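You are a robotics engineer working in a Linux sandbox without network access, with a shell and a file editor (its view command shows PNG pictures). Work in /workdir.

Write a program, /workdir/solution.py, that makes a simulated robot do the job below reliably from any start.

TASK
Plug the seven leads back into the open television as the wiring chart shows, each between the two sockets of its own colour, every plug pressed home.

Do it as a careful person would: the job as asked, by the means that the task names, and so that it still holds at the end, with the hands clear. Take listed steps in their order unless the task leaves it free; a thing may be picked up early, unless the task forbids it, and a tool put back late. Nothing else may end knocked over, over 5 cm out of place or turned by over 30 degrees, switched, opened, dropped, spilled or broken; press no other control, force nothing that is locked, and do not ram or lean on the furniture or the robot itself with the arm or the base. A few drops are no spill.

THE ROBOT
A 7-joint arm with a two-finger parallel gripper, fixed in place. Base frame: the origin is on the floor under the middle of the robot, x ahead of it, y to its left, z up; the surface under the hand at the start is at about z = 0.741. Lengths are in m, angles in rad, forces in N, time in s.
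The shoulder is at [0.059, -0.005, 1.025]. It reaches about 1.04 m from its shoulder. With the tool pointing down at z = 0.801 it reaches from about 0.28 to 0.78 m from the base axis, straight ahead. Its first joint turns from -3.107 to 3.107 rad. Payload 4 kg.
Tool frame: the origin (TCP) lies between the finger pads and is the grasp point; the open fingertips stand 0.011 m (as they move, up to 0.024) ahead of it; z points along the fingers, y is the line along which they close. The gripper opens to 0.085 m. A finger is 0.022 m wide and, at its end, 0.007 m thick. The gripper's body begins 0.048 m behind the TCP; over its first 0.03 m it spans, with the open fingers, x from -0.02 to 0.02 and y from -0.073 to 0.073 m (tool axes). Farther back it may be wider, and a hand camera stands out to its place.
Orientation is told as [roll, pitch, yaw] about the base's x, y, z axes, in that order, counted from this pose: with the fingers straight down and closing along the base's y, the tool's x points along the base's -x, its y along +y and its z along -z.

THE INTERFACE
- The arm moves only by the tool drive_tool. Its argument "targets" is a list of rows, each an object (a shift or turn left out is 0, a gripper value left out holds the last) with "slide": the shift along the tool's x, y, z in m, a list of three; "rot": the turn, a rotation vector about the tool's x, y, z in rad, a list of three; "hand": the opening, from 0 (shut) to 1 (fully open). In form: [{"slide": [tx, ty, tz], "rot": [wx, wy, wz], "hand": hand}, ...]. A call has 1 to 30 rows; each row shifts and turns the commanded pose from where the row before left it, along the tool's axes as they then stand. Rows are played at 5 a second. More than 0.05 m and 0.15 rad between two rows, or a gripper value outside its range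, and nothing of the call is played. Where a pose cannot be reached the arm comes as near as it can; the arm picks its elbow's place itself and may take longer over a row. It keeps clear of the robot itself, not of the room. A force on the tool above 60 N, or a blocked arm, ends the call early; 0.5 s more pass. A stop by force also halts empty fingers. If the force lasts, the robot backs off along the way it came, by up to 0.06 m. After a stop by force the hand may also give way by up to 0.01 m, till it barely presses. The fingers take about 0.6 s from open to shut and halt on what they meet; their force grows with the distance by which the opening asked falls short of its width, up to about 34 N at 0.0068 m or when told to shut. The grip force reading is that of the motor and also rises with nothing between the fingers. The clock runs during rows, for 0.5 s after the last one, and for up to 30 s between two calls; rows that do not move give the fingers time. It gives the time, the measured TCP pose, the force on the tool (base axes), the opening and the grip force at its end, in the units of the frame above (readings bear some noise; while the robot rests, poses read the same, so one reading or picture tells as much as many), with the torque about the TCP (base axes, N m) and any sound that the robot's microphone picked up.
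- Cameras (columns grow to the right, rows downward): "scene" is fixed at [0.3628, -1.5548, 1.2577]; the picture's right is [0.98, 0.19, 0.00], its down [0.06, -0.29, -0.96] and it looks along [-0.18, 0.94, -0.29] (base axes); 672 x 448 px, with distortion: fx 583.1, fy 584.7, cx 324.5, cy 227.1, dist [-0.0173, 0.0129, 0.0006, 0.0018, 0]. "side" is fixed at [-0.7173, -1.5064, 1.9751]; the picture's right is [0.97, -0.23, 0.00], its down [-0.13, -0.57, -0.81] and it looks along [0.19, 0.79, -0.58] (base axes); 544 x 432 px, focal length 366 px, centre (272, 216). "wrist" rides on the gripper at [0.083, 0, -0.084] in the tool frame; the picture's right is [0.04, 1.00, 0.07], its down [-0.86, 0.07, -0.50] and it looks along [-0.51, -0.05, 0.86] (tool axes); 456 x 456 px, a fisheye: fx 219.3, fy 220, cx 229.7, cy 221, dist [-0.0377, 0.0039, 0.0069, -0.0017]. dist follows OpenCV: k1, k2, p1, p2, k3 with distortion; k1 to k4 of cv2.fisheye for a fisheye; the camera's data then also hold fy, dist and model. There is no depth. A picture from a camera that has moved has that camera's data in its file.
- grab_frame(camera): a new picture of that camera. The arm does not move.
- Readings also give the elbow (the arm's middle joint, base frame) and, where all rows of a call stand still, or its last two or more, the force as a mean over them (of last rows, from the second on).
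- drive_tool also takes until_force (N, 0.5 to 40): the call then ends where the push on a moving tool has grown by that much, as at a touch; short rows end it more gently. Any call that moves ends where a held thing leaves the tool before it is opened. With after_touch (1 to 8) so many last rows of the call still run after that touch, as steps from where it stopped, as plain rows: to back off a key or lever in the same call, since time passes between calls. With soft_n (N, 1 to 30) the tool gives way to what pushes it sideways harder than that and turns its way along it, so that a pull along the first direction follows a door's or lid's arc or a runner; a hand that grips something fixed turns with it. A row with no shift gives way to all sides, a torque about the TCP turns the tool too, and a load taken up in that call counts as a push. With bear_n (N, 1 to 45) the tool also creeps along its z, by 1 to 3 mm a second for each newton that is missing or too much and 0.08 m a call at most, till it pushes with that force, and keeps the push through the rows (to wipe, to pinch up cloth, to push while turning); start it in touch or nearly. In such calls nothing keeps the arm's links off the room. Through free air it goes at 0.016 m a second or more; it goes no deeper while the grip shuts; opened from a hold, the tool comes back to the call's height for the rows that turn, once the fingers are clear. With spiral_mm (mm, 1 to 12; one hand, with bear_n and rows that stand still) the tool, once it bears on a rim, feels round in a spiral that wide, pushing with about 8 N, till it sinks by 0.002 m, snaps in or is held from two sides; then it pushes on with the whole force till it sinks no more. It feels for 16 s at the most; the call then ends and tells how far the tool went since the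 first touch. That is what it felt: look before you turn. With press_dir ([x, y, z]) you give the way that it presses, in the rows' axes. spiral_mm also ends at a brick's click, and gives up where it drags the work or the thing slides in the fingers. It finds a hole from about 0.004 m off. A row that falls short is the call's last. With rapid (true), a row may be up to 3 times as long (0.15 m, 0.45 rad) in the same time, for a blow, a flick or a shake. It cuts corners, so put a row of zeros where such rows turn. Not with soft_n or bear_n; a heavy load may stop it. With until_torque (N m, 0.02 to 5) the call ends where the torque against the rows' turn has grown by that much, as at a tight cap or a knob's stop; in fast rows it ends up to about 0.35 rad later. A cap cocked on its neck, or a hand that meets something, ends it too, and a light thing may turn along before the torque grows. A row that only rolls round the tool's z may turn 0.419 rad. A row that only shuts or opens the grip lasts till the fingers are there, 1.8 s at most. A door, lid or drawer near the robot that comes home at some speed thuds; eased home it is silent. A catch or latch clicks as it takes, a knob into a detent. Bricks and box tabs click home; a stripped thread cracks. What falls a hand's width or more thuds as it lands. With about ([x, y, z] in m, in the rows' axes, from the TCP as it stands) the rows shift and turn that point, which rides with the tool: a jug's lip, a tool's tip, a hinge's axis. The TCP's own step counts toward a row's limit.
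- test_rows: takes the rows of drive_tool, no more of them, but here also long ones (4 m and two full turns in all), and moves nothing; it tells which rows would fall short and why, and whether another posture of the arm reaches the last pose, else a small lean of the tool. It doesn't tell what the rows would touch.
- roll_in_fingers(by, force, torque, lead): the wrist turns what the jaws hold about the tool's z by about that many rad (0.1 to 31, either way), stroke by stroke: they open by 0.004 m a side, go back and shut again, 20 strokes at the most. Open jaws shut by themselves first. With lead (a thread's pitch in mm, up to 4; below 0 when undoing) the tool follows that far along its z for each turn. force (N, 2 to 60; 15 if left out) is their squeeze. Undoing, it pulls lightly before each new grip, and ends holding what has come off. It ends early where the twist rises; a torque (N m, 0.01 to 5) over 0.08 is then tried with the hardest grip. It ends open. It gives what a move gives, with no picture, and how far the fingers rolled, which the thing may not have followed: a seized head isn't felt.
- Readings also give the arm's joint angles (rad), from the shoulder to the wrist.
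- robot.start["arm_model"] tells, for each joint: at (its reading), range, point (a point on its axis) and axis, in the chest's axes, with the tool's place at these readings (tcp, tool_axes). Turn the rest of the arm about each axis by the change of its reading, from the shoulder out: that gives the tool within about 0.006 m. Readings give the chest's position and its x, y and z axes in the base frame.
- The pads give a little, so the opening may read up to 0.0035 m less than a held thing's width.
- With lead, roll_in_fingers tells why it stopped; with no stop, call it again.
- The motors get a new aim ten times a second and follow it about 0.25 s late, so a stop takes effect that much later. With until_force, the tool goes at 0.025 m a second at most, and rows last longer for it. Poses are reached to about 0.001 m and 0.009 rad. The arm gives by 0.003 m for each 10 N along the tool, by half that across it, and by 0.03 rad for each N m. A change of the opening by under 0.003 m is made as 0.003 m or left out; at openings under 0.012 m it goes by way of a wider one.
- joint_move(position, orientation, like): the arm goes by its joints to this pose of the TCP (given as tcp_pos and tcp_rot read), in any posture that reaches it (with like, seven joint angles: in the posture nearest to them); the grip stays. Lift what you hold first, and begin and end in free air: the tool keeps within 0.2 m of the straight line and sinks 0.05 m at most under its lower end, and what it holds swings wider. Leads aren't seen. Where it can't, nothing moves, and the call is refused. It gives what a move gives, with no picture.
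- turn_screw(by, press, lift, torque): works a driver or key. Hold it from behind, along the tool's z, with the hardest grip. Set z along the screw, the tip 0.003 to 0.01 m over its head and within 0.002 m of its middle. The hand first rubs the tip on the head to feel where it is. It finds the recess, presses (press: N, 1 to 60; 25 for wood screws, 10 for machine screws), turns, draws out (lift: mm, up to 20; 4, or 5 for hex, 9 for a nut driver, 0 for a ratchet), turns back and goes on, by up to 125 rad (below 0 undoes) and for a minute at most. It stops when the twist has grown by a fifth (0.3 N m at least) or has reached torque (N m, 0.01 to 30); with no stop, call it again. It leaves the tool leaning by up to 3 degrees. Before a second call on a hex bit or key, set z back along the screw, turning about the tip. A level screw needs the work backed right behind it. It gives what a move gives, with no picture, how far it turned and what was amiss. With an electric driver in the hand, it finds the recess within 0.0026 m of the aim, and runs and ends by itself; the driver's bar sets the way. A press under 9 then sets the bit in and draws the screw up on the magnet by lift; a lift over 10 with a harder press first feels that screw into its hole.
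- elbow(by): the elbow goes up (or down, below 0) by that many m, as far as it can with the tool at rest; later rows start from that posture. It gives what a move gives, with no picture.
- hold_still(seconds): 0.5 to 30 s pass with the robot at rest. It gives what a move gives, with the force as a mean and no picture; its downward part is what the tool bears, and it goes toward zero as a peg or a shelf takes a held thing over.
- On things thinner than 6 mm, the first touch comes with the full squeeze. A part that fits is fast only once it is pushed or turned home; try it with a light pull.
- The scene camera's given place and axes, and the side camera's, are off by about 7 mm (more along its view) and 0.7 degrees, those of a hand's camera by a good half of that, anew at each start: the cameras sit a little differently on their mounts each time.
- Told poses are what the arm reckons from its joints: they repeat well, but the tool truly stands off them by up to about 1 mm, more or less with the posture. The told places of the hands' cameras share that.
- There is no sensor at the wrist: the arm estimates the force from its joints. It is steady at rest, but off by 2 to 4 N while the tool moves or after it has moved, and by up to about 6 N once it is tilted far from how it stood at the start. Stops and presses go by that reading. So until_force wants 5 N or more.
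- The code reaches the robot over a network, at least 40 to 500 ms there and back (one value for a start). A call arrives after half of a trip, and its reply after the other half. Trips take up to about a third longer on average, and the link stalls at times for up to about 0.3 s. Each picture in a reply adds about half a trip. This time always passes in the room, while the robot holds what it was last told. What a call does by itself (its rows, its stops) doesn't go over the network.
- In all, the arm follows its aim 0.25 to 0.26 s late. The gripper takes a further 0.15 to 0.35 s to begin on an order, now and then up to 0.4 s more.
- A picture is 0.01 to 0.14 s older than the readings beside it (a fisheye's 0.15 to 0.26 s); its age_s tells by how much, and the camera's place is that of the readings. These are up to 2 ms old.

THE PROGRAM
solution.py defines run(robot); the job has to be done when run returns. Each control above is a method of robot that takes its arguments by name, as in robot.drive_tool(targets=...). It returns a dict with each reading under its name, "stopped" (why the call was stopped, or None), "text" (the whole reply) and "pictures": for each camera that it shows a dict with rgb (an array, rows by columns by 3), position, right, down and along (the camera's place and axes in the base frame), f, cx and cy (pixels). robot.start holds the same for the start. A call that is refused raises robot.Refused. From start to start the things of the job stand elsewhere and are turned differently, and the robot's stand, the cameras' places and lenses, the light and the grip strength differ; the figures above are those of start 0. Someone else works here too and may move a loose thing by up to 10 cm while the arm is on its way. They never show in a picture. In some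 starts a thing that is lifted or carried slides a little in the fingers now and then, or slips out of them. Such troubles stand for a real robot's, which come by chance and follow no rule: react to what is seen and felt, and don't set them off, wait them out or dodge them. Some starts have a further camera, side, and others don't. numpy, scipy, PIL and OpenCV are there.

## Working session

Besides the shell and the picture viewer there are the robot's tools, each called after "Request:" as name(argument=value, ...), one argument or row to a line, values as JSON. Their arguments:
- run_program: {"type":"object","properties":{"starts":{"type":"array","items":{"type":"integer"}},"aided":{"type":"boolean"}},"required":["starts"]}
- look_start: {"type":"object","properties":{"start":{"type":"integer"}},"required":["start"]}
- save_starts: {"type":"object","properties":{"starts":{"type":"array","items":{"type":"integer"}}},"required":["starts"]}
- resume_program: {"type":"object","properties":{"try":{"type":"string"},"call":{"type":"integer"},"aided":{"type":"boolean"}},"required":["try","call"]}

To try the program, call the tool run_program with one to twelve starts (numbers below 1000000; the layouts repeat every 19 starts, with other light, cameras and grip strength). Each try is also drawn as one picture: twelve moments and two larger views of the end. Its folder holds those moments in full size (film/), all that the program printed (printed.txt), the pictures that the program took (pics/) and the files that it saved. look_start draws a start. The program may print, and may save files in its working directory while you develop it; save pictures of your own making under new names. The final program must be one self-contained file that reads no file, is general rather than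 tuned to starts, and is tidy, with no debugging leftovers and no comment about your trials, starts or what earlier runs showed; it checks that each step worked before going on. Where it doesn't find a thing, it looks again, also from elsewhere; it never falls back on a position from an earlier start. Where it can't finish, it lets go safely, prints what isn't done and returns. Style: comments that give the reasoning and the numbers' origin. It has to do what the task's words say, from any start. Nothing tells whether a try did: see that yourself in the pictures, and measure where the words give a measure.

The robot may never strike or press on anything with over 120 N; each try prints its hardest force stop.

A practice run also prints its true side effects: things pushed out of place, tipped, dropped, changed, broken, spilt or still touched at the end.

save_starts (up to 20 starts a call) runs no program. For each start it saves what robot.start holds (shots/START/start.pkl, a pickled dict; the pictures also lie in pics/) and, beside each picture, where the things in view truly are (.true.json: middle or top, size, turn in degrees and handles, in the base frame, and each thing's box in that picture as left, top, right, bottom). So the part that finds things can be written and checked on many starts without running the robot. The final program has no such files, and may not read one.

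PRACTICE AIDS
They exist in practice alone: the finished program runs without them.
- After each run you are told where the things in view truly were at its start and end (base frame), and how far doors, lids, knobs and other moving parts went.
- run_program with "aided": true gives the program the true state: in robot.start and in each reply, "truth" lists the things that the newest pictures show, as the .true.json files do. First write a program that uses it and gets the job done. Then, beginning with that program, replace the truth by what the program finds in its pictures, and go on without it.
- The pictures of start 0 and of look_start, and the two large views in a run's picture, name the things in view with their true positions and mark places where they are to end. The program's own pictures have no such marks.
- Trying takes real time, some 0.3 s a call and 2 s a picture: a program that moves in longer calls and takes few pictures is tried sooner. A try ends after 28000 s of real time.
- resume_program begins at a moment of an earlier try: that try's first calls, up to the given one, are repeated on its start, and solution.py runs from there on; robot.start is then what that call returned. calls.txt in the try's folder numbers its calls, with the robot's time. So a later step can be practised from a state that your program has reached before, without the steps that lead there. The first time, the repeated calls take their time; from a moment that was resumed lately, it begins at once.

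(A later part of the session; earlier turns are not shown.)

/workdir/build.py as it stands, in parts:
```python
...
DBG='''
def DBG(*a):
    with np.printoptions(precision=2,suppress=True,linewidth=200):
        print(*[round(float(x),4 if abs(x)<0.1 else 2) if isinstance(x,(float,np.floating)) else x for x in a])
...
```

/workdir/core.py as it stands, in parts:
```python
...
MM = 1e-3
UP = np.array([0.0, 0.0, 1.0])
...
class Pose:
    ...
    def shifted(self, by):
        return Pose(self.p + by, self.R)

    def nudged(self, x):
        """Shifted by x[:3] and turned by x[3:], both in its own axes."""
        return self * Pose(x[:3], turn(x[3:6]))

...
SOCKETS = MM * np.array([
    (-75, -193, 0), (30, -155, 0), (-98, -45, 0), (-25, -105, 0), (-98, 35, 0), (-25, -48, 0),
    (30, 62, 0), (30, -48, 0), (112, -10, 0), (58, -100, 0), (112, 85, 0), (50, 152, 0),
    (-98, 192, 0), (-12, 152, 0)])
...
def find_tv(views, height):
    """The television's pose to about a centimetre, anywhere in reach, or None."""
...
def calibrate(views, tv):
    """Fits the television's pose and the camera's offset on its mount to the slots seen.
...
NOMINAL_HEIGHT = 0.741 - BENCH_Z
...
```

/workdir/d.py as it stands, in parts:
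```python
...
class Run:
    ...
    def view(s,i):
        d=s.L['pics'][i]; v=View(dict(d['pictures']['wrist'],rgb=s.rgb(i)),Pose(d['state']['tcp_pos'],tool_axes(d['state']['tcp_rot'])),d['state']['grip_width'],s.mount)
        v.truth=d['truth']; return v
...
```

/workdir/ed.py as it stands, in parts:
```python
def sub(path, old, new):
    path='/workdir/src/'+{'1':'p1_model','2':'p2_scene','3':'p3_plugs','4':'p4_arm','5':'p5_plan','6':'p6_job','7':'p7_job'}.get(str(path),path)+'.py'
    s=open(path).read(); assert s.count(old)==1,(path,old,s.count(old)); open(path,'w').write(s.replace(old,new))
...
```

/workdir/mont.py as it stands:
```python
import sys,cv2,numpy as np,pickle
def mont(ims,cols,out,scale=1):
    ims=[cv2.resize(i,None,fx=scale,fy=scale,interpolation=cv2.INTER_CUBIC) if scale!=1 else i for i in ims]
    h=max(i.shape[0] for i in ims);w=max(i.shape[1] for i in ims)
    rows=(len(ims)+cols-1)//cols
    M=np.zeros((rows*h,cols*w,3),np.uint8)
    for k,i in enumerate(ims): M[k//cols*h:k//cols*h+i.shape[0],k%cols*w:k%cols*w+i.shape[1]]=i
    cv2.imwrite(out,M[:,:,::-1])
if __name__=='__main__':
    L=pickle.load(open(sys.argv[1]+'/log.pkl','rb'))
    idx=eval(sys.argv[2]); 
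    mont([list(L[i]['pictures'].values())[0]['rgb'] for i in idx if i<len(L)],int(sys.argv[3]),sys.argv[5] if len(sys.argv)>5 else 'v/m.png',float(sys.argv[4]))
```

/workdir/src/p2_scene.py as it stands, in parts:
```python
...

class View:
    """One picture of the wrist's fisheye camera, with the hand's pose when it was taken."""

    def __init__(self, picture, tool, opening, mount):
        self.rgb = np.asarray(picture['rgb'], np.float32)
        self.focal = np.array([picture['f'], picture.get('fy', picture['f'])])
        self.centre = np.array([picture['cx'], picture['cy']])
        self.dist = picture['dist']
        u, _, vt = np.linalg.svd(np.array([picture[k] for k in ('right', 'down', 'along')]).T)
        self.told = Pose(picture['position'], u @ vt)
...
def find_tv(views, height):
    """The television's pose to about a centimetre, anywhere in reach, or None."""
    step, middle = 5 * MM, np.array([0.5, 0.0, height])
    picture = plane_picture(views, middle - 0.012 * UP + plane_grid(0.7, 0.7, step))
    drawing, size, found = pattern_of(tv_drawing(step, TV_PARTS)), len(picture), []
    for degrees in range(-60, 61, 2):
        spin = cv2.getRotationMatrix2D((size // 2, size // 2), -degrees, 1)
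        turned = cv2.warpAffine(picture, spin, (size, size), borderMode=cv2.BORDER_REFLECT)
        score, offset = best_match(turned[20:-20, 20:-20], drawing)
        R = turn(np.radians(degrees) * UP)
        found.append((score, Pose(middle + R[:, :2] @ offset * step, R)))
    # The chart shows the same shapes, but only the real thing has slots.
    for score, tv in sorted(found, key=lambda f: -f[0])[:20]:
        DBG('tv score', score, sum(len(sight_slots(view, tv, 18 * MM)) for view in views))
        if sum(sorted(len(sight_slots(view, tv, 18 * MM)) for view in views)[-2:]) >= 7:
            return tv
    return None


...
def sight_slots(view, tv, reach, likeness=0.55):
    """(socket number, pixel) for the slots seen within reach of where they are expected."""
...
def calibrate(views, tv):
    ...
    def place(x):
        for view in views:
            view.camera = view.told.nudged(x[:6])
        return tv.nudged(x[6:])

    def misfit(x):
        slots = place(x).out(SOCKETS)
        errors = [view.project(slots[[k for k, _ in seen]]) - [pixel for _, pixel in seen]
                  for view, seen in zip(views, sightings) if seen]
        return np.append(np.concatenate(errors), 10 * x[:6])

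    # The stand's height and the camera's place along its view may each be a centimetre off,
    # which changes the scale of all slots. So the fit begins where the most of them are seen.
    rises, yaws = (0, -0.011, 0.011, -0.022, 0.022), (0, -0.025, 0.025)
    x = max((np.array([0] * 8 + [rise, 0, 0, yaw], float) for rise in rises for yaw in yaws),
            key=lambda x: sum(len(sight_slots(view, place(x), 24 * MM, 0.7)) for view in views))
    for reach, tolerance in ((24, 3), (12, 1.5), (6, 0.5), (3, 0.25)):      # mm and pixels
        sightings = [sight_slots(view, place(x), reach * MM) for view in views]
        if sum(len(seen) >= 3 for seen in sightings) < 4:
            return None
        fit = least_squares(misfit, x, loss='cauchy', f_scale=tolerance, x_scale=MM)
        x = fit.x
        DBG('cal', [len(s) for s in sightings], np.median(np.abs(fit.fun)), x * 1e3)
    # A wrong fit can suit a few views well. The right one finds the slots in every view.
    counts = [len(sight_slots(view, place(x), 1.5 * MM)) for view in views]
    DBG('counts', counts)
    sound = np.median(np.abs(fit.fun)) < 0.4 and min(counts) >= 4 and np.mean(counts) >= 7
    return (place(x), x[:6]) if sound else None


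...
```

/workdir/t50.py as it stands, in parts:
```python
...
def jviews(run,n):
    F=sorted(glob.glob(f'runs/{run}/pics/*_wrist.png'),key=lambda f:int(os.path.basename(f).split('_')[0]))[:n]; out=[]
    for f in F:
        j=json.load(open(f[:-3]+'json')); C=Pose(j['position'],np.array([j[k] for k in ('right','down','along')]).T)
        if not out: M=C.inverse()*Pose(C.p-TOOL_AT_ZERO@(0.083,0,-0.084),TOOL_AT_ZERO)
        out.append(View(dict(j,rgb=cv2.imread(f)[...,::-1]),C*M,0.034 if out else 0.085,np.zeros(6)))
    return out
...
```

```bash
cd /workdir && cat t50.py && cat d.py && cat ed.py && cat build.py && cat src/wrap.py && ls runs/020_start27 && ls runs/020_start27/pics | head -24
```

```text
from d import *
import json,core
def jviews(run,n):
    F=sorted(glob.glob(f'runs/{run}/pics/*_wrist.png'),key=lambda f:int(os.path.basename(f).split('_')[0]))[:n]; out=[]
    for f in F:
        j=json.load(open(f[:-3]+'json')); C=Pose(j['position'],np.array([j[k] for k in ('right','down','along')]).T)
        if not out: M=C.inverse()*Pose(C.p-TOOL_AT_ZERO@(0.083,0,-0.084),TOOL_AT_ZERO)
        out.append(View(dict(j,rgb=cv2.imread(f)[...,::-1]),C*M,0.034 if out else 0.085,np.zeros(6)))
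    return out
if __name__=='__main__':
    V=jviews('020_start39',17)
    for far,near in ((V[:2],V[2:9]),(V[:2]+[V[9]],V[10:17])):
        t=time.time(); tv=find_tv(far,NOMINAL_HEIGHT); f=calibrate(near,tv); print(f and (f[0].p,f[0].R[2]),time.time()-t)
from core import *
import pickle,sys,time,os
from mont import mont
np.set_printoptions(precision=4,suppress=True,linewidth=200)
def loadv(run,m=np.zeros(6)):
    L=pickle.load(open(run+'/log.pkl','rb')); vs=[]
    for d in L:
        if 'wrist' not in d['pictures']: vs.append(None); continue
        v=View(d['pictures']['wrist'],Pose(d['state']['tcp_pos'],tool_axes(d['state']['tcp_rot'])),d['state']['grip_width'],m); v.truth=d.get('truth'); vs.append(v)
    return vs
def u8(a): return np.clip(a,0,255).astype(np.uint8).copy()
def overlay(v,pose,paint,half=55,sc=1.5,place=None):
    c=CloseUp(v,pose.p if place is None else place,paint); im=cv2.resize(u8(c.sharp[100-half:100+half,100-half:100+half,:3]),None,fx=sc,fy=sc,interpolation=cv2.INTER_CUBIC)
    for mid,h in ((0,BODY_HALF),(TIP_MIDDLE,paint.tip_half)):
        q=(c.project(pose.p[None],pose.R[None],mid+CORNERS*h)[0]-(100-half)+0.5)*sc-0.5
        eye=pose.into(c.eye)-mid; vis=((eye[FACE_AXES]*FACE_SIDES-h[FACE_AXES])>0).any(1)
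        for (i,j),w in zip(EDGES,vis):
            if w: cv2.line(im,(q[i]*16).astype(int),(q[j]*16).astype(int),(255,0,255),1,cv2.LINE_AA,4)
    return im
def ypr(P):
    a=Rotation.from_matrix(P.R).as_euler('ZYX',degrees=True); a[2]=(a[2]+45)%180-45; return np.round(a,1)
def scene(s):
    p,R,m,cp,cR,col=pickle.load(open('v/scenes.pkl','rb'))[s]; vs=loadv(f'runs/007_start{s}',m); tv=Pose(p,R)
    for v in vs: v.blank_chart(Pose(cp,cR))
    b=bench_tint(vs,tv); P={n:Paint(n,{k:c[1] for k,c in col.items()},b) for n in COLOURS}
    return tv,m,Pose(cp,cR),col,P,vs
import glob
def unp(x):
    if isinstance(x,(tuple,list)) and len(x)==3 and isinstance(x[0],str) and x[0]=='Pose': return Pose(x[1],x[2])
    if isinstance(x,(list,tuple)): return [unp(y) for y in x]
    if isinstance(x,dict): return {k:unp(v) for k,v in x.items()}
    return x
class Run:
    def __init__(s,name):
        s.name=name; s.dir='runs/'+name; s.L=pickle.load(open(s.dir+'/log.pkl','rb')); s.ev=[unp(e) for e in s.L['events']]
        s.files=sorted(glob.glob(s.dir+'/pics/*_wrist.png'),key=lambda f:int(os.path.basename(f).split('_')[0]))[1:]
        e=s.ev[0]; s.tv,s.chart,s.mount,s.wiring,s.bench=e['tv'],e['chart'],e['mount'],e['wiring'],e['bench']; s.P={}
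    def paint(s,n):
        if n not in s.P: s.P[n]=Paint(n,{k:c[1] for k,c in s.wiring.items()},s.bench)
        return s.P[n]
    def rgb(s,i): return cv2.imread(s.files[i])[...,::-1]
    def view(s,i):
        d=s.L['pics'][i]; v=View(dict(d['pictures']['wrist'],rgb=s.rgb(i)),Pose(d['state']['tcp_pos'],tool_axes(d['state']['tcp_rot'])),d['state']['grip_width'],s.mount)
        v.truth=d['truth']; return v
    def truth(s,i,name,pose):
        T=[t for t in s.L['pics'][i]['truth'] or [] if t['name']==name+' plug']
        return min(T,key=lambda t:np.linalg.norm(t['centre']-pose.p)) if T else None
    def events(s,tag): return [e for e in s.ev if e['tag']==tag]
def lab(im,t):
    im=u8(im); cv2.putText(im,t,(2,12),cv2.FONT_HERSHEY_SIMPLEX,0.45,(255,255,255),1,cv2.LINE_AA); return im
class FakeRobot:
    Refused=Exception
    def __init__(s,start): s.start=start
def job_at(r,pic):
    """Job state as of a picture number, from the events."""
    job=Job(FakeRobot(r.L['start'])); job.arm.mount=r.mount; sc=job.scout; sc.room=Room(r.tv,r.chart)
    job.arm.state=dict(r.L['start'],**r.L['pics'][pic]['state'])
    sc.leads=[Lead(n,list(p),None) for n,(p,_) in r.wiring.items()]; L={l.name:l for l in sc.leads}
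    for e in r.ev:
        if e['pic']>pic: break
        if e['tag']=='press': sock=int(np.linalg.norm(sc.room.tv.out(SOCKETS)-e['home'].p,axis=1).argmin())
        if e['tag']=='pushed' and e['snapped']:
            l=[l for l in sc.leads if sock in l.sockets][0]; l.seated=list(set(l.seated+[sock])); l.loose=[]
        if e['tag']=='inspect': L[e['name']].seated=list(e['seated']); L[e['name']].loose=list(e['found'])
        if e['tag']=='state':
            sc.room=Room(e['tv'],r.chart)
            for n,(se,lo,mi) in e['leads'].items(): L[n].seated,L[n].loose,L[n].misses=list(se),list(lo),mi
    return job,L
def why(job,lead):
    room=job.room; P=Planner(job.arm,room,job.scout.leads,lead); firm,rough=[],[]
    for plug in lead.loose:
        room.furnish(P.leads,lead,[plug]); firm+=grasps(plug,room,job.arm.kinematics.spans); rough+=hauls(plug,room)
        print(' plug',plug.p,(room.tv.into(plug.p)*1e3).round(),DBGypr(room.tv.inverse()*plug))
    room.furnish(P.leads,lead,lead.loose)
    f=lambda G:[(round(float(g.cost),1),round(g.width*1e3),round(np.degrees(np.arctan2(g.held.R[0,0],g.held.R[2,0])))) for g in G]
    print(' firm',f(firm),'rough',f(rough))
    c=collections.defaultdict(list)
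    for p in P.to_sockets(firm):
        path=path_of(p); key=(f([p.grasp])[0][2],tuple((-path[-2].R[:,2]@room.tv.R)[:2].round(1).tolist()),int(p.socket))
        if room.hand_clearance(path[-2],p.grasp.width+0.01)[1]<0.003: w='end'
        elif not room.passable(path): w='chart'
        elif not job.arm.postures_for(path[:2],room): w='reachG'
        elif not job.arm.postures_for(path[-2:-1],room): w='reachS'
        else:
            m=max([-1]+[m for m,_ in job.arm.postures_for(path,room)]); w=f'{p.cost:.0f}+{2*room.brushing(path):.1f}/{m:.2f}'
        if w not in c[key]: c[key].append(w)
    for k,v in c.items(): print('   ',*k,*v)
def draw_cord(im,v,pts,sc=1,col=(255,0,255)):
    for q in v.project(np.array(pts)): cv2.circle(im,tuple(((q+0.5)*sc-0.5).round().astype(int)),1,col,-1)
def surveyed(r):
    job,L=job_at(r,1); sc=job.scout; n=r.ev[0]['pic']
    m=min(e['pic']-e.get('n',0) for e in r.events('inspect'))
    vs=[r.view(i) for i in range(1,min(n+5,m))]
    for v in vs: v.blank_chart(r.chart)
    for l in sc.leads: l.paint=r.paint(l.name)
    sc.leads.sort(key=lambda lead: SOCKET_TURNS[lead.sockets].sum())
    sc.bench_views=lambda k:[]; sc.search(vs); sc.overview=vs[0]
    return job,L,vs
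def sub(path, old, new):
    path='/workdir/src/'+{'1':'p1_model','2':'p2_scene','3':'p3_plugs','4':'p4_arm','5':'p5_plan','6':'p6_job','7':'p7_job'}.get(str(path),path)+'.py'
    s=open(path).read(); assert s.count(old)==1,(path,old,s.count(old)); open(path,'w').write(s.replace(old,new))
def cut(path, a, b, new):
    path='/workdir/src/'+{'1':'p1_model','2':'p2_scene','3':'p3_plugs','4':'p4_arm','5':'p5_plan','6':'p6_job','7':'p7_job'}.get(str(path),path)+'.py'
    s=open(path).read(); i=s.index(a); j=s.index(b,i+1) if b else len(s); open(path,'w').write(s[:i]+new+s[j:])
"""build.py dev|final [wrapper]: joins src/p*.py into core.py (with DBG) and solution.py"""
import sys,glob,re,ast
src=''.join(open(f).read() for f in sorted(glob.glob('/workdir/src/p*.py')))
DBG='''
def DBG(*a):
    with np.printoptions(precision=2,suppress=True,linewidth=200):
        print(*[round(float(x),4 if abs(x)<0.1 else 2) if isinstance(x,(float,np.floating)) else x for x in a])
'''
open('/workdir/core.py','w').write(src+DBG+open('/workdir/src/wrap.py').read())
if len(sys.argv)>1 and sys.argv[1]=='dev':
    open('/workdir/solution.py','w').write(src+DBG+''.join(open('/workdir/src/'+w).read() for w in ['wrap.py']+sys.argv[2:]))
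if len(sys.argv)>1 and sys.argv[1]=='final':
    kill=set()
    for n in ast.walk(ast.parse(src)):
        if isinstance(n,ast.Expr) and isinstance(n.value,ast.Call) and getattr(n.value.func,'id','').startswith('DBG'):
            kill|=set(range(n.lineno-1,n.end_lineno))
    out=''.join(l for i,l in enumerate(src.splitlines(True)) if i not in kill)
    ast.parse(out); open('/workdir/solution.py','w').write(out.rstrip()+'\n')

import pickle, time, traceback
_LOG = {'pics': [], 'events': [], 'calls': []}
_LAST = {}
def _plain(x):
    if isinstance(x, Pose): return ('Pose', x.p, x.R)
    if isinstance(x, (list, tuple)): return [_plain(y) for y in x]
    if isinstance(x, dict): return {k: _plain(v) for k, v in x.items()}
    return x
def DBGS(tag, **k):
    _LOG['events'].append(dict(tag=tag, pic=len(_LOG['pics']) - 1, call=len(_LOG['calls']), **_plain(k)))
def DBGN():
    return f"pic {len(_LOG['pics'])} call {len(_LOG['calls'])} real {time.time() - _LAST['t0']:.0f} cpu {time.process_time():.0f}"
def DBGypr(P):
    a = Rotation.from_matrix(P.R).as_euler('ZYX', degrees=True); a[2] = (a[2] + 45) % 180 - 45
    return np.round(a).astype(int)
def DBGP(p, tv):
    if p is None: return print('   plan none')
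    g = p.grasp; k = p.route.keywords; end = p.home * g.held.inverse()
    DBG('   plan', p.cost, 'plug', (tv.into(g.plug.p)[:2] * 1e3).round().astype(int), 'GROUND' if p.socket is None else 'socket', (tv.into(p.home.p)[:2] * 1e3).round().astype(int), 'w', round(g.width * 1e3), 'slant', round(np.degrees(np.arctan2(g.held.R[0, 0], g.held.R[2, 0]))), 'g', g.cost, 'tail', g.tail, 'lean', (-end.R[:, 2] @ tv.R)[:2].round(1), 'lying', p.lying and (tv.into(p.lying.p)[:2] * 1e3).round().astype(int), 'yaw', k['yaw'], 'orbit', k.get('orbit'))
    DBGS('plan', plug=g.plug, tool=g.tool, held=g.held, home=p.home, socket=p.socket, lying=p.lying, width=g.width)
def DBGT(name, pose):
    T = [t for t in _LAST.get('truth') or [] if t['name'] == name + ' plug']
    if not T: return ''
    c = pose.out((0.004, 0, 0)); t = min(T, key=lambda t: np.linalg.norm(t['centre'] - c))
    return f"TRUE-est {np.round((t['centre'] - c) @ pose.R * 1e3, 1)} tilt {t.get('tilt')}"
class _Spy:
    def __init__(s, r):
        s.r = r; s.start = r.start; s.Refused = r.Refused; s.state = r.start
    def __getattr__(s, n):
        def f(**k):
            _LOG['calls'].append([n, {a: (len(b) if a == 'targets' else b) for a, b in k.items()}])
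            out = getattr(s.r, n)(**k)
            if 'tcp_pos' in out: s.state = out
            _LOG['calls'][-1].append({a: b for a, b in out.items() if a not in ('pictures', 'truth', 'text', 'chest axes', 'chest position')})
            if n == 'grab_frame':
                _LAST['truth'] = out.get('truth')
                _LOG['pics'].append(dict(pictures={c: {a: b for a, b in p.items() if a != 'rgb'} for c, p in out['pictures'].items()}, call=len(_LOG['calls']), truth=out.get('truth'), state={a: s.state[a] for a in ('tcp_pos', 'tcp_rot', 'grip_width', 'joint angles', 'time_s')}))
            return out
        return f
_run = run
def run(robot):
    _LAST['t0'] = time.time()
    _LOG['start'] = {k: v for k, v in robot.start.items() if k != 'pictures'}
    try:
        _run(_Spy(robot))
    except Exception:
        print(traceback.format_exc())
    print('END', DBGN())
    pickle.dump(_LOG, open('log.pkl', 'wb'))
    print(' ' * 2500 + '.')
calls.txt
film
film.png
log.pkl
pics
printed.txt
solution.py
000_scene.json
000_scene.png
000_side.json
000_side.png
000_wrist.json
000_wrist.png
006_wrist.json
006_wrist.png
009_wrist.json
009_wrist.png
013_wrist.json
013_wrist.png
016_wrist.json
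016_wrist.png
023_wrist.json
023_wrist.png
029_wrist.json
029_wrist.png
035_wrist.json
035_wrist.png
039_wrist.json
039_wrist.png
043_wrist.json
043_wrist.png
```

```bash
cd /workdir && export OMP_NUM_THREADS=1 OPENBLAS_NUM_THREADS=1 && python3 build.py && cat > t51.py <<'E'
from d import *
from t50 import jviews
import core
last={}
def dbg(*a): last[a[0]]=a[1:]
core.DBG=dbg
rng=np.random.default_rng(int(sys.argv[1]))
names=[os.path.basename(d) for d in sorted(glob.glob('runs/017_*')+glob.glob('runs/020_*')) if os.path.exists(d+'/log.pkl')]
for name in names[int(sys.argv[1])::2]:
    r=Run(name); n=r.ev[0]['pic']
    far=[jviews(name,1)[0],r.view(0)]; near=[r.view(i) for i in range(max(1,n-6),n+1)]
    told=[v.told for v in far+near]
    out=[]
    for k in range(4):
        e=np.zeros(6) if k==0 else rng.normal(size=6)*np.array([.004,.004,.008,.008,.008,.008])
        dh=0 if k==0 else r.tv.p[2]-NOMINAL_HEIGHT+rng.uniform(-.013,.013)
        for v,t in zip(far+near,told):
            v.told=t if k==0 else t.nudged(r.mount).nudged(e); v.camera=v.told
        last.clear(); tv=find_tv(far,NOMINAL_HEIGHT+dh)
        f=tv and calibrate(near,tv)
        if not tv: out.append(f'NOTV e{(e*1e3).round()} dh{dh*1e3:.0f}')
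        elif not f: out.append(f'NOCAL e{(e*1e3).round()} dh{dh*1e3:.0f} {last.get("counts")}')
        else: out.append(f'{np.abs(f[0].out(SOCKETS)-r.tv.out(SOCKETS)).max()*1e3:.1f}mm min{min(last["counts"][0])} mean{np.mean(last["counts"][0]):.1f}')
    print(name,n,(r.mount*1e3).round(),round((r.tv.p[2]-NOMINAL_HEIGHT)*1e3),'|'.join(out),flush=True)
E
(python3 t51.py 0 > v/a.txt 2>&1 &) ; python3 t51.py 1 > v/b.txt 2>&1; sleep 20; cat v/a.txt v/b.txt
```

```text
017_start12 7 [ 1. -1.  6. 12.  4.  8.] 7 0.0mm min7 mean11.4|0.0mm min7 mean11.4|0.0mm min7 mean11.4|0.0mm min7 mean11.4
017_start14 7 [ 4.  3. -4. -6.  1.  4.] -7 0.0mm min8 mean11.7|0.0mm min8 mean11.7|0.0mm min8 mean11.7|0.0mm min8 mean11.7
017_start16 6 [ 3.  1.  1. -1. -1. -0.] 5 0.1mm min8 mean10.7|0.1mm min8 mean10.7|0.1mm min8 mean10.7|0.1mm min8 mean10.7
017_start18 7 [-0. -0. -4. -2. 11.  5.] -8 0.0mm min8 mean11.1|0.0mm min8 mean11.1|0.0mm min8 mean11.1|0.0mm min8 mean11.1
017_start22 7 [ 1. -1.  3. -3. -2. -7.] 6 0.0mm min9 mean11.6|0.0mm min9 mean11.6|0.0mm min9 mean11.6|0.0mm min9 mean11.6
017_start25 7 [ 3. -4.  8. -4. -4. -1.] 6 0.0mm min11 mean12.4|0.0mm min11 mean12.4|0.0mm min11 mean12.4|0.0mm min11 mean12.4
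020_start27 7 [  2.   2.   1. -11.  -0.   1.] 5 0.0mm min9 mean11.6|0.0mm min9 mean11.6|0.0mm min9 mean11.6|0.0mm min9 mean11.6
020_start29 7 [ 4. -0.  1. -5. -5.  6.] -1 0.0mm min8 mean10.7|0.0mm min8 mean10.7|0.0mm min8 mean10.7|0.0mm min8 mean10.7
020_start32 7 [ 1. -1. -1. -3.  8. -0.] 5 0.0mm min4 mean9.9|0.0mm min4 mean9.9|0.0mm min4 mean9.9|0.0mm min4 mean9.9
020_start36 7 [ -3.  -3.   3.  -1.   5. -10.] 5 0.0mm min10 mean12.3|0.0mm min10 mean12.3|0.0mm min10 mean12.3|0.0mm min10 mean12.3
020_start42 7 [ -1.  -1.   2.  -3.   2. -10.] -1 0.0mm min9 mean10.9|0.0mm min9 mean10.9|NOTV e[ -2.  -3.  25.  -1. -16.  -5.] dh3|0.0mm min9 mean10.9
020_start45 6 [  3.  -2. -10.   6.   5.  -4.] 7 0.0mm min9 mean11.3|NOTV e[ -6.   5.  13. -10.  -9. -14.] dh15|NOTV e[-12.  -5.  10.  -3.   7.  -4.] dh16|NOTV e[  1.  -2.  20.  -3. -10.   2.] dh17
017_start13 7 [ 2.  7.  8. -5.  1.  4.] -1 0.1mm min9 mean11.6|0.1mm min9 mean11.6|0.1mm min9 mean11.6|0.1mm min9 mean11.6
017_start15 7 [ 0.  1.  1.  2.  5. -5.] 8 0.0mm min11 mean12.1|0.0mm min11 mean12.1|0.0mm min11 mean12.1|0.0mm min11 mean12.1
017_start17 7 [ 2. -2.  6.  1.  6.  9.] -2 0.0mm min9 mean12.3|0.0mm min9 mean12.3|0.0mm min9 mean12.3|0.0mm min9 mean12.3
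017_start21 7 [-0. -4.  8.  3. -7.  1.] -10 0.1mm min10 mean11.4|0.1mm min10 mean11.4|0.1mm min10 mean11.4|0.1mm min10 mean11.4
017_start23 7 [  1.  -5.   1.  -5. -11.   7.] 9 0.1mm min8 mean11.3|0.0mm min8 mean11.3|0.0mm min8 mean11.3|0.0mm min8 mean11.3
017_start26 6 [-0. -2.  9. -8. -0. -4.] -11 0.0mm min11 mean12.5|0.0mm min11 mean12.5|0.0mm min11 mean12.5|0.0mm min11 mean12.5
020_start28 7 [ 5.  0. -9. -5.  6.  0.] 0 0.1mm min9 mean11.7|0.1mm min9 mean11.7|0.1mm min9 mean11.7|0.1mm min9 mean11.7
020_start30 7 [-0.  2. -7.  0.  0. -1.] 3 0.0mm min9 mean11.3|0.0mm min9 mean11.3|0.0mm min9 mean11.3|0.0mm min9 mean11.3
020_start35 6 [-1.  0. -0. -9.  4. -4.] 1 0.0mm min8 mean11.0|0.0mm min8 mean11.0|0.0mm min8 mean11.0|0.0mm min8 mean11.0
020_start38 7 [ 3. -0.  6.  2.  2. -1.] -10 0.0mm min9 mean11.7|0.0mm min9 mean11.7|0.0mm min9 mean11.7|0.0mm min9 mean11.7
020_start43 7 [ 7.  0. -9.  2.  2. -2.] -9 0.2mm min11 mean12.1|0.2mm min11 mean12.1|0.2mm min11 mean12.1|0.2mm min11 mean12.1
```

```bash
cd /workdir && grep -E '^(cal|tv score|chart)' runs/020_start39/printed.txt | head -20; grep -E '^(cal|tv score|chart)' runs/020_start32/printed.txt | head;  grep -E '^(cal|tv score|chart)' runs/020_start45/printed.txt | head
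```

```text
tv score 0.64 7
cal [5, 6, 4, 5, 5, 4, 5] 0.78 [-14.98  21.7   -4.4   46.61  42.17  -7.9   -1.78  -0.3   -0.13 -13.52  50.4  -17.21]
cal [2, 8, 6, 9, 2, 3, 3] 0.29 [-16.68  10.97  -2.99  18.31  40.35   0.44  -2.36   1.86  -9.31   5.32 -21.43 -17.32]
tv score 0.7 13
cal [5, 4, 4, 7, 6, 5, 6] 1.28 [ -6.64   8.42  -3.07  12.81  24.07 -14.16  -7.74   2.43  -2.98  -2.01  16.19   7.99]
cal [2, 10, 6, 8, 7, 3, 4] 0.21 [-8.08  1.79 -8.37 -2.94 11.36  3.9  -4.52  7.74 -8.07  0.97 -6.1   6.02]
cal [5, 12, 9, 9, 4, 1, 1] 0.13 [ -6.73  -1.72 -11.4  -14.54   4.81   5.32  -4.64   8.23  -8.38  -6.97  -0.01   4.88]
chart score 0.88 0.25 0.22 [ 0.24  0.   -0.04]
tv score 0.78 12
cal [12, 11, 9, 12, 12, 11, 12] 0.15 [ 0.69 -1.43 -1.77 -3.19 10.21 -0.31 -1.96 -1.82  5.54 -2.52 -0.97 11.02]
cal [12, 11, 9, 12, 13, 11, 12] 0.14 [ 0.82 -1.33 -1.55 -2.85  9.66 -0.34 -1.97 -1.82  5.45 -2.28 -0.72 10.92]
cal [12, 11, 9, 13, 13, 11, 12] 0.12 [ 1.43 -1.48 -1.32 -3.27  7.63 -0.46 -2.   -1.76  5.38 -1.49 -1.16 10.9 ]
chart score 0.9 0.22 0.15 [ 0.22  0.01 -0.04]
tv score 0.63 9
cal [11, 11, 8, 13, 8, 12] 0.0779 [ 2.91 -2.33 -9.71  6.81  5.3  -4.2   5.48 -1.29  7.37  0.69  2.24 15.2 ]
cal [12, 11, 9, 13, 10, 12] 0.0792 [ 2.95 -2.47 -9.69  6.38  5.2  -4.23  5.48 -1.3   7.29  0.21  2.35 15.14]
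cal [12, 11, 10, 13, 10, 12] 0.076 [ 2.92 -2.43 -9.69  6.5   5.27 -4.29  5.48 -1.3   7.29  0.18  2.04 15.18]
chart score 0.87 0.27 0.3 [ 0.24  0.1  -0.04]
```

```bash
cd /workdir && export OMP_NUM_THREADS=1 OPENBLAS_NUM_THREADS=1 && python3 - <<'E'
from ed import *
sub(2,'''    # A wrong fit can suit a few views well. The right one finds the slots in every view.
    counts = [len(sight_slots(view, place(x), 1.5 * MM)) for view in views]
    DBG('counts', counts)
    sound = np.median(np.abs(fit.fun)) < 0.4 and min(counts) >= 4 and np.mean(counts) >= 7
''','''    # A wrong fit can suit a few views well. The right one finds half of all slots, and several
    # in every view but perhaps one.
    counts = sorted(len(sight_slots(view, place(x), 2 * MM)) for view in views)
    DBG('counts', counts)
    sound = np.median(np.abs(fit.fun)) < 0.4 and counts[1] >= 5 and np.mean(counts) >= 7
''')
sub(2,'''    rises, yaws = (0, -0.011, 0.011, -0.022, 0.022), (0, -0.025, 0.025)
    x = max((np.array([0] * 8 + [rise, 0, 0, yaw], float) for rise in rises for yaw in yaws),
''','''    x = max((np.array([0] * 8 + [rise, 0, 0, yaw]) for rise in RISES for yaw in (0, -0.025, 0.025)),
''')
sub(2,'''    # The stand's height and the camera's place along its view may each be a centimetre off,
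    # which changes the scale of all slots. So the fit begins where the most of them are seen.
''','''    # The fit begins at the height and turn at which the most slots are seen.
''')
sub(2,'''class View:
''','''# Errors in height to allow for: the stand's height and the camera's place along its view may each
# be a centimetre off, which changes the scale of all that is seen.
RISES = (0.0, -0.011, 0.011, -0.022, 0.022)


class View:
''')
sub(2,'''    for score, tv in sorted(found, key=lambda f: -f[0])[:20]:
        DBG('tv score', score, sum(len(sight_slots(view, tv, 18 * MM)) for view in views))
        if sum(sorted(len(sight_slots(view, tv, 18 * MM)) for view in views)[-2:]) >= 7:
            return tv
''','''    for (_, tv), rise in itertools.product(sorted(found, key=lambda f: -f[0])[:20], RISES):
        counts = sorted(len(sight_slots(view, tv.shifted(rise * UP), 18 * MM)) for view in views)
        DBG('tv', rise, counts)
        if sum(counts[-2:]) >= 8:
            return tv
''')
E
python3 build.py; sed -i 's/else: out.append(f.{np.abs/else: out.append(f'"'"'{last["tv"]} {np.abs/' t51.py; (python3 t51.py 0 > v/a.txt 2>&1 &) ; python3 t51.py 1 > v/b.txt 2>&1; sleep 20; cat v/a.txt v/b.txt | cut -c1-13,40-; python3 t50.py | grep -v '^cal'
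```

```text
017_start12 7 7 (0.0, [8, 8]) 0.0mm min7 mean11.4|(0.0, [10, 11]) 0.0mm min7 mean11.4|(0.0, [6, 6]) 0.0mm min7 mean11.4|(0.0, [6, 8]) 0.0mm min7 mean11.4
017_start14 7 -7 (0.0, [9, 9]) 0.0mm min8 mean11.7|(0.0, [7, 8]) 0.0mm min8 mean11.7|(0.0, [10, 14]) 0.0mm min8 mean11.7|(0.0, [10, 13]) 0.0mm min8 mean11.7
017_start16 6 5 (0.0, [8, 10]) 0.1mm min8 mean10.7|(0.0, [1, 7]) 0.1mm min8 mean10.7|(0.0, [4, 4]) 0.1mm min8 mean10.7|(0.0, [6, 7]) 0.1mm min8 mean10.7
017_start18 7 -8 (0.0, [1, 9]) 0.0mm min8 mean11.1|(0.011, [0, 11]) 0.0mm min8 mean11.1|(0.0, [0, 10]) 0.0mm min8 mean11.1|(0.0, [1, 8]) 0.0mm min8 mean11.1
017_start22 7 6 (0.0, [5, 10]) 0.0mm min9 mean11.6|(0.0, [5, 10]) 0.0mm min9 mean11.6|(0.0, [1, 11]) 0.0mm min9 mean11.6|(0.0, [6, 10]) 0.0mm min9 mean11.6
017_start25 7 6 (0.0, [7, 8]) 0.0mm min11 mean12.4|(0.0, [10, 11]) 0.0mm min11 mean12.4|(0.0, [11, 12]) 0.0mm min11 mean12.4|(0.0, [11, 12]) 0.0mm min11 mean12.4
020_start27 7   1.] 5 (0.0, [8, 13]) 0.0mm min9 mean11.6|(0.0, [8, 13]) 0.0mm min9 mean11.6|(0.0, [5, 7]) 0.0mm min9 mean11.6|(0.0, [9, 11]) 0.0mm min9 mean11.6
020_start29 7 -1 (0.0, [11, 13]) 0.0mm min9 mean10.9|(0.0, [3, 7]) 0.0mm min9 mean10.9|(0.0, [8, 9]) 0.0mm min9 mean10.9|(0.0, [11, 12]) 0.0mm min9 mean10.9
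020_start32 7 5 (0.0, [0, 12]) 0.0mm min8 mean11.0|(-0.011, [0, 13]) 0.0mm min8 mean11.0|(0.0, [0, 9]) 0.0mm min8 mean11.0|(0.0, [0, 13]) 0.0mm min8 mean11.0
020_start36 7 -10.] 5 (0.0, [5, 11]) 0.0mm min10 mean12.3|(0.0, [0, 12]) 0.0mm min10 mean12.3|(0.0, [6, 12]) 0.0mm min10 mean12.3|(0.0, [5, 9]) 0.0mm min10 mean12.3
020_start42 7 -10.] -1 (0.0, [11, 13]) 0.0mm min9 mean10.9|(0.0, [6, 8]) 0.0mm min9 mean10.9|(-0.011, [2, 7]) 0.0mm min9 mean10.9|(0.0, [11, 13]) 0.0mm min9 mean10.9
020_start45 6  -4.] 7 (0.0, [1, 7]) 0.0mm min9 mean11.3|(-0.022, [1, 9]) 0.0mm min9 mean11.3|(-0.011, [1, 8]) 0.0mm min9 mean11.3|(-0.022, [1, 9]) 0.0mm min9 mean11.3
017_start13 7 -1 (0.0, [0, 11]) 0.1mm min9 mean11.6|(0.0, [1, 9]) 0.1mm min9 mean11.6|(0.0, [1, 12]) 0.1mm min9 mean11.6|(0.0, [1, 13]) 0.1mm min9 mean11.6
017_start15 7 8 (0.0, [9, 11]) 0.0mm min11 mean12.1|(0.0, [1, 12]) 0.0mm min11 mean12.1|(-0.011, [7, 8]) 0.0mm min11 mean12.1|(0.0, [11, 12]) 0.0mm min11 mean12.1
017_start17 7 -2 (0.0, [5, 12]) 0.0mm min9 mean12.3|(0.0, [5, 12]) 0.0mm min9 mean12.3|(0.0, [4, 12]) 0.0mm min9 mean12.3|(0.0, [4, 11]) 0.0mm min9 mean12.3
017_start21 7 -10 (0.0, [5, 12]) 0.1mm min10 mean11.4|(0.0, [4, 9]) 0.1mm min10 mean11.4|(0.0, [3, 12]) 0.1mm min10 mean11.4|(0.0, [5, 12]) 0.1mm min10 mean11.4
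017_start23 7   7.] 9 (0.0, [10, 11]) 0.1mm min8 mean11.3|(0.0, [8, 10]) 0.0mm min8 mean11.3|(0.0, [11, 13]) 0.0mm min8 mean11.3|(0.0, [12, 14]) 0.0mm min8 mean11.3
017_start26 6 -11 (0.0, [8, 11]) 0.0mm min11 mean12.5|(0.0, [4, 8]) 0.0mm min11 mean12.5|(0.0, [8, 10]) 0.0mm min11 mean12.5|(0.0, [3, 5]) 0.0mm min11 mean12.5
020_start28 7 0 (0.0, [14, 14]) 0.1mm min9 mean11.7|(0.0, [14, 14]) 0.1mm min9 mean11.7|(0.0, [9, 9]) 0.1mm min9 mean11.7|(0.0, [14, 14]) 0.1mm min9 mean11.7
020_start30 7 3 (0.0, [8, 10]) 0.0mm min9 mean11.3|(0.0, [3, 6]) 0.0mm min9 mean11.3|(0.0, [1, 10]) 0.0mm min9 mean11.3|(0.0, [5, 8]) 0.0mm min9 mean11.3
020_start35 6 1 (0.0, [9, 12]) 0.0mm min7 mean10.8|(0.0, [7, 12]) 0.0mm min7 mean10.8|(0.0, [8, 12]) 0.0mm min7 mean10.8|(0.0, [0, 12]) 0.0mm min7 mean10.8
020_start38 7 -10 (0.0, [10, 12]) 0.0mm min9 mean11.7|(0.0, [9, 12]) 0.0mm min9 mean11.7|(0.0, [4, 7]) 0.0mm min9 mean11.7|(0.0, [8, 8]) 0.0mm min9 mean11.7
020_start43 7 -9 (0.0, [7, 8]) 0.2mm min11 mean12.1|(0.0, [9, 12]) 0.2mm min11 mean12.1|(0.0, [9, 12]) 0.2mm min11 mean12.1|(0.0, [9, 10]) 0.2mm min11 mean12.1
tv 0.0 [2, 5]
tv -0.011 [5, 6]
counts [9, 9, 10, 11, 11, 12, 12]
(array([ 0.5213, -0.2145,  0.7738]), array([0.0003, 0.0001, 1.    ])) 3.6576614379882812
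tv 0.0 [2, 5, 6]
counts [9, 10, 10, 10, 12, 12, 12]
(array([ 0.5212, -0.2145,  0.7736]), array([-0.0004,  0.0003,  1.    ])) 3.620143175125122
```

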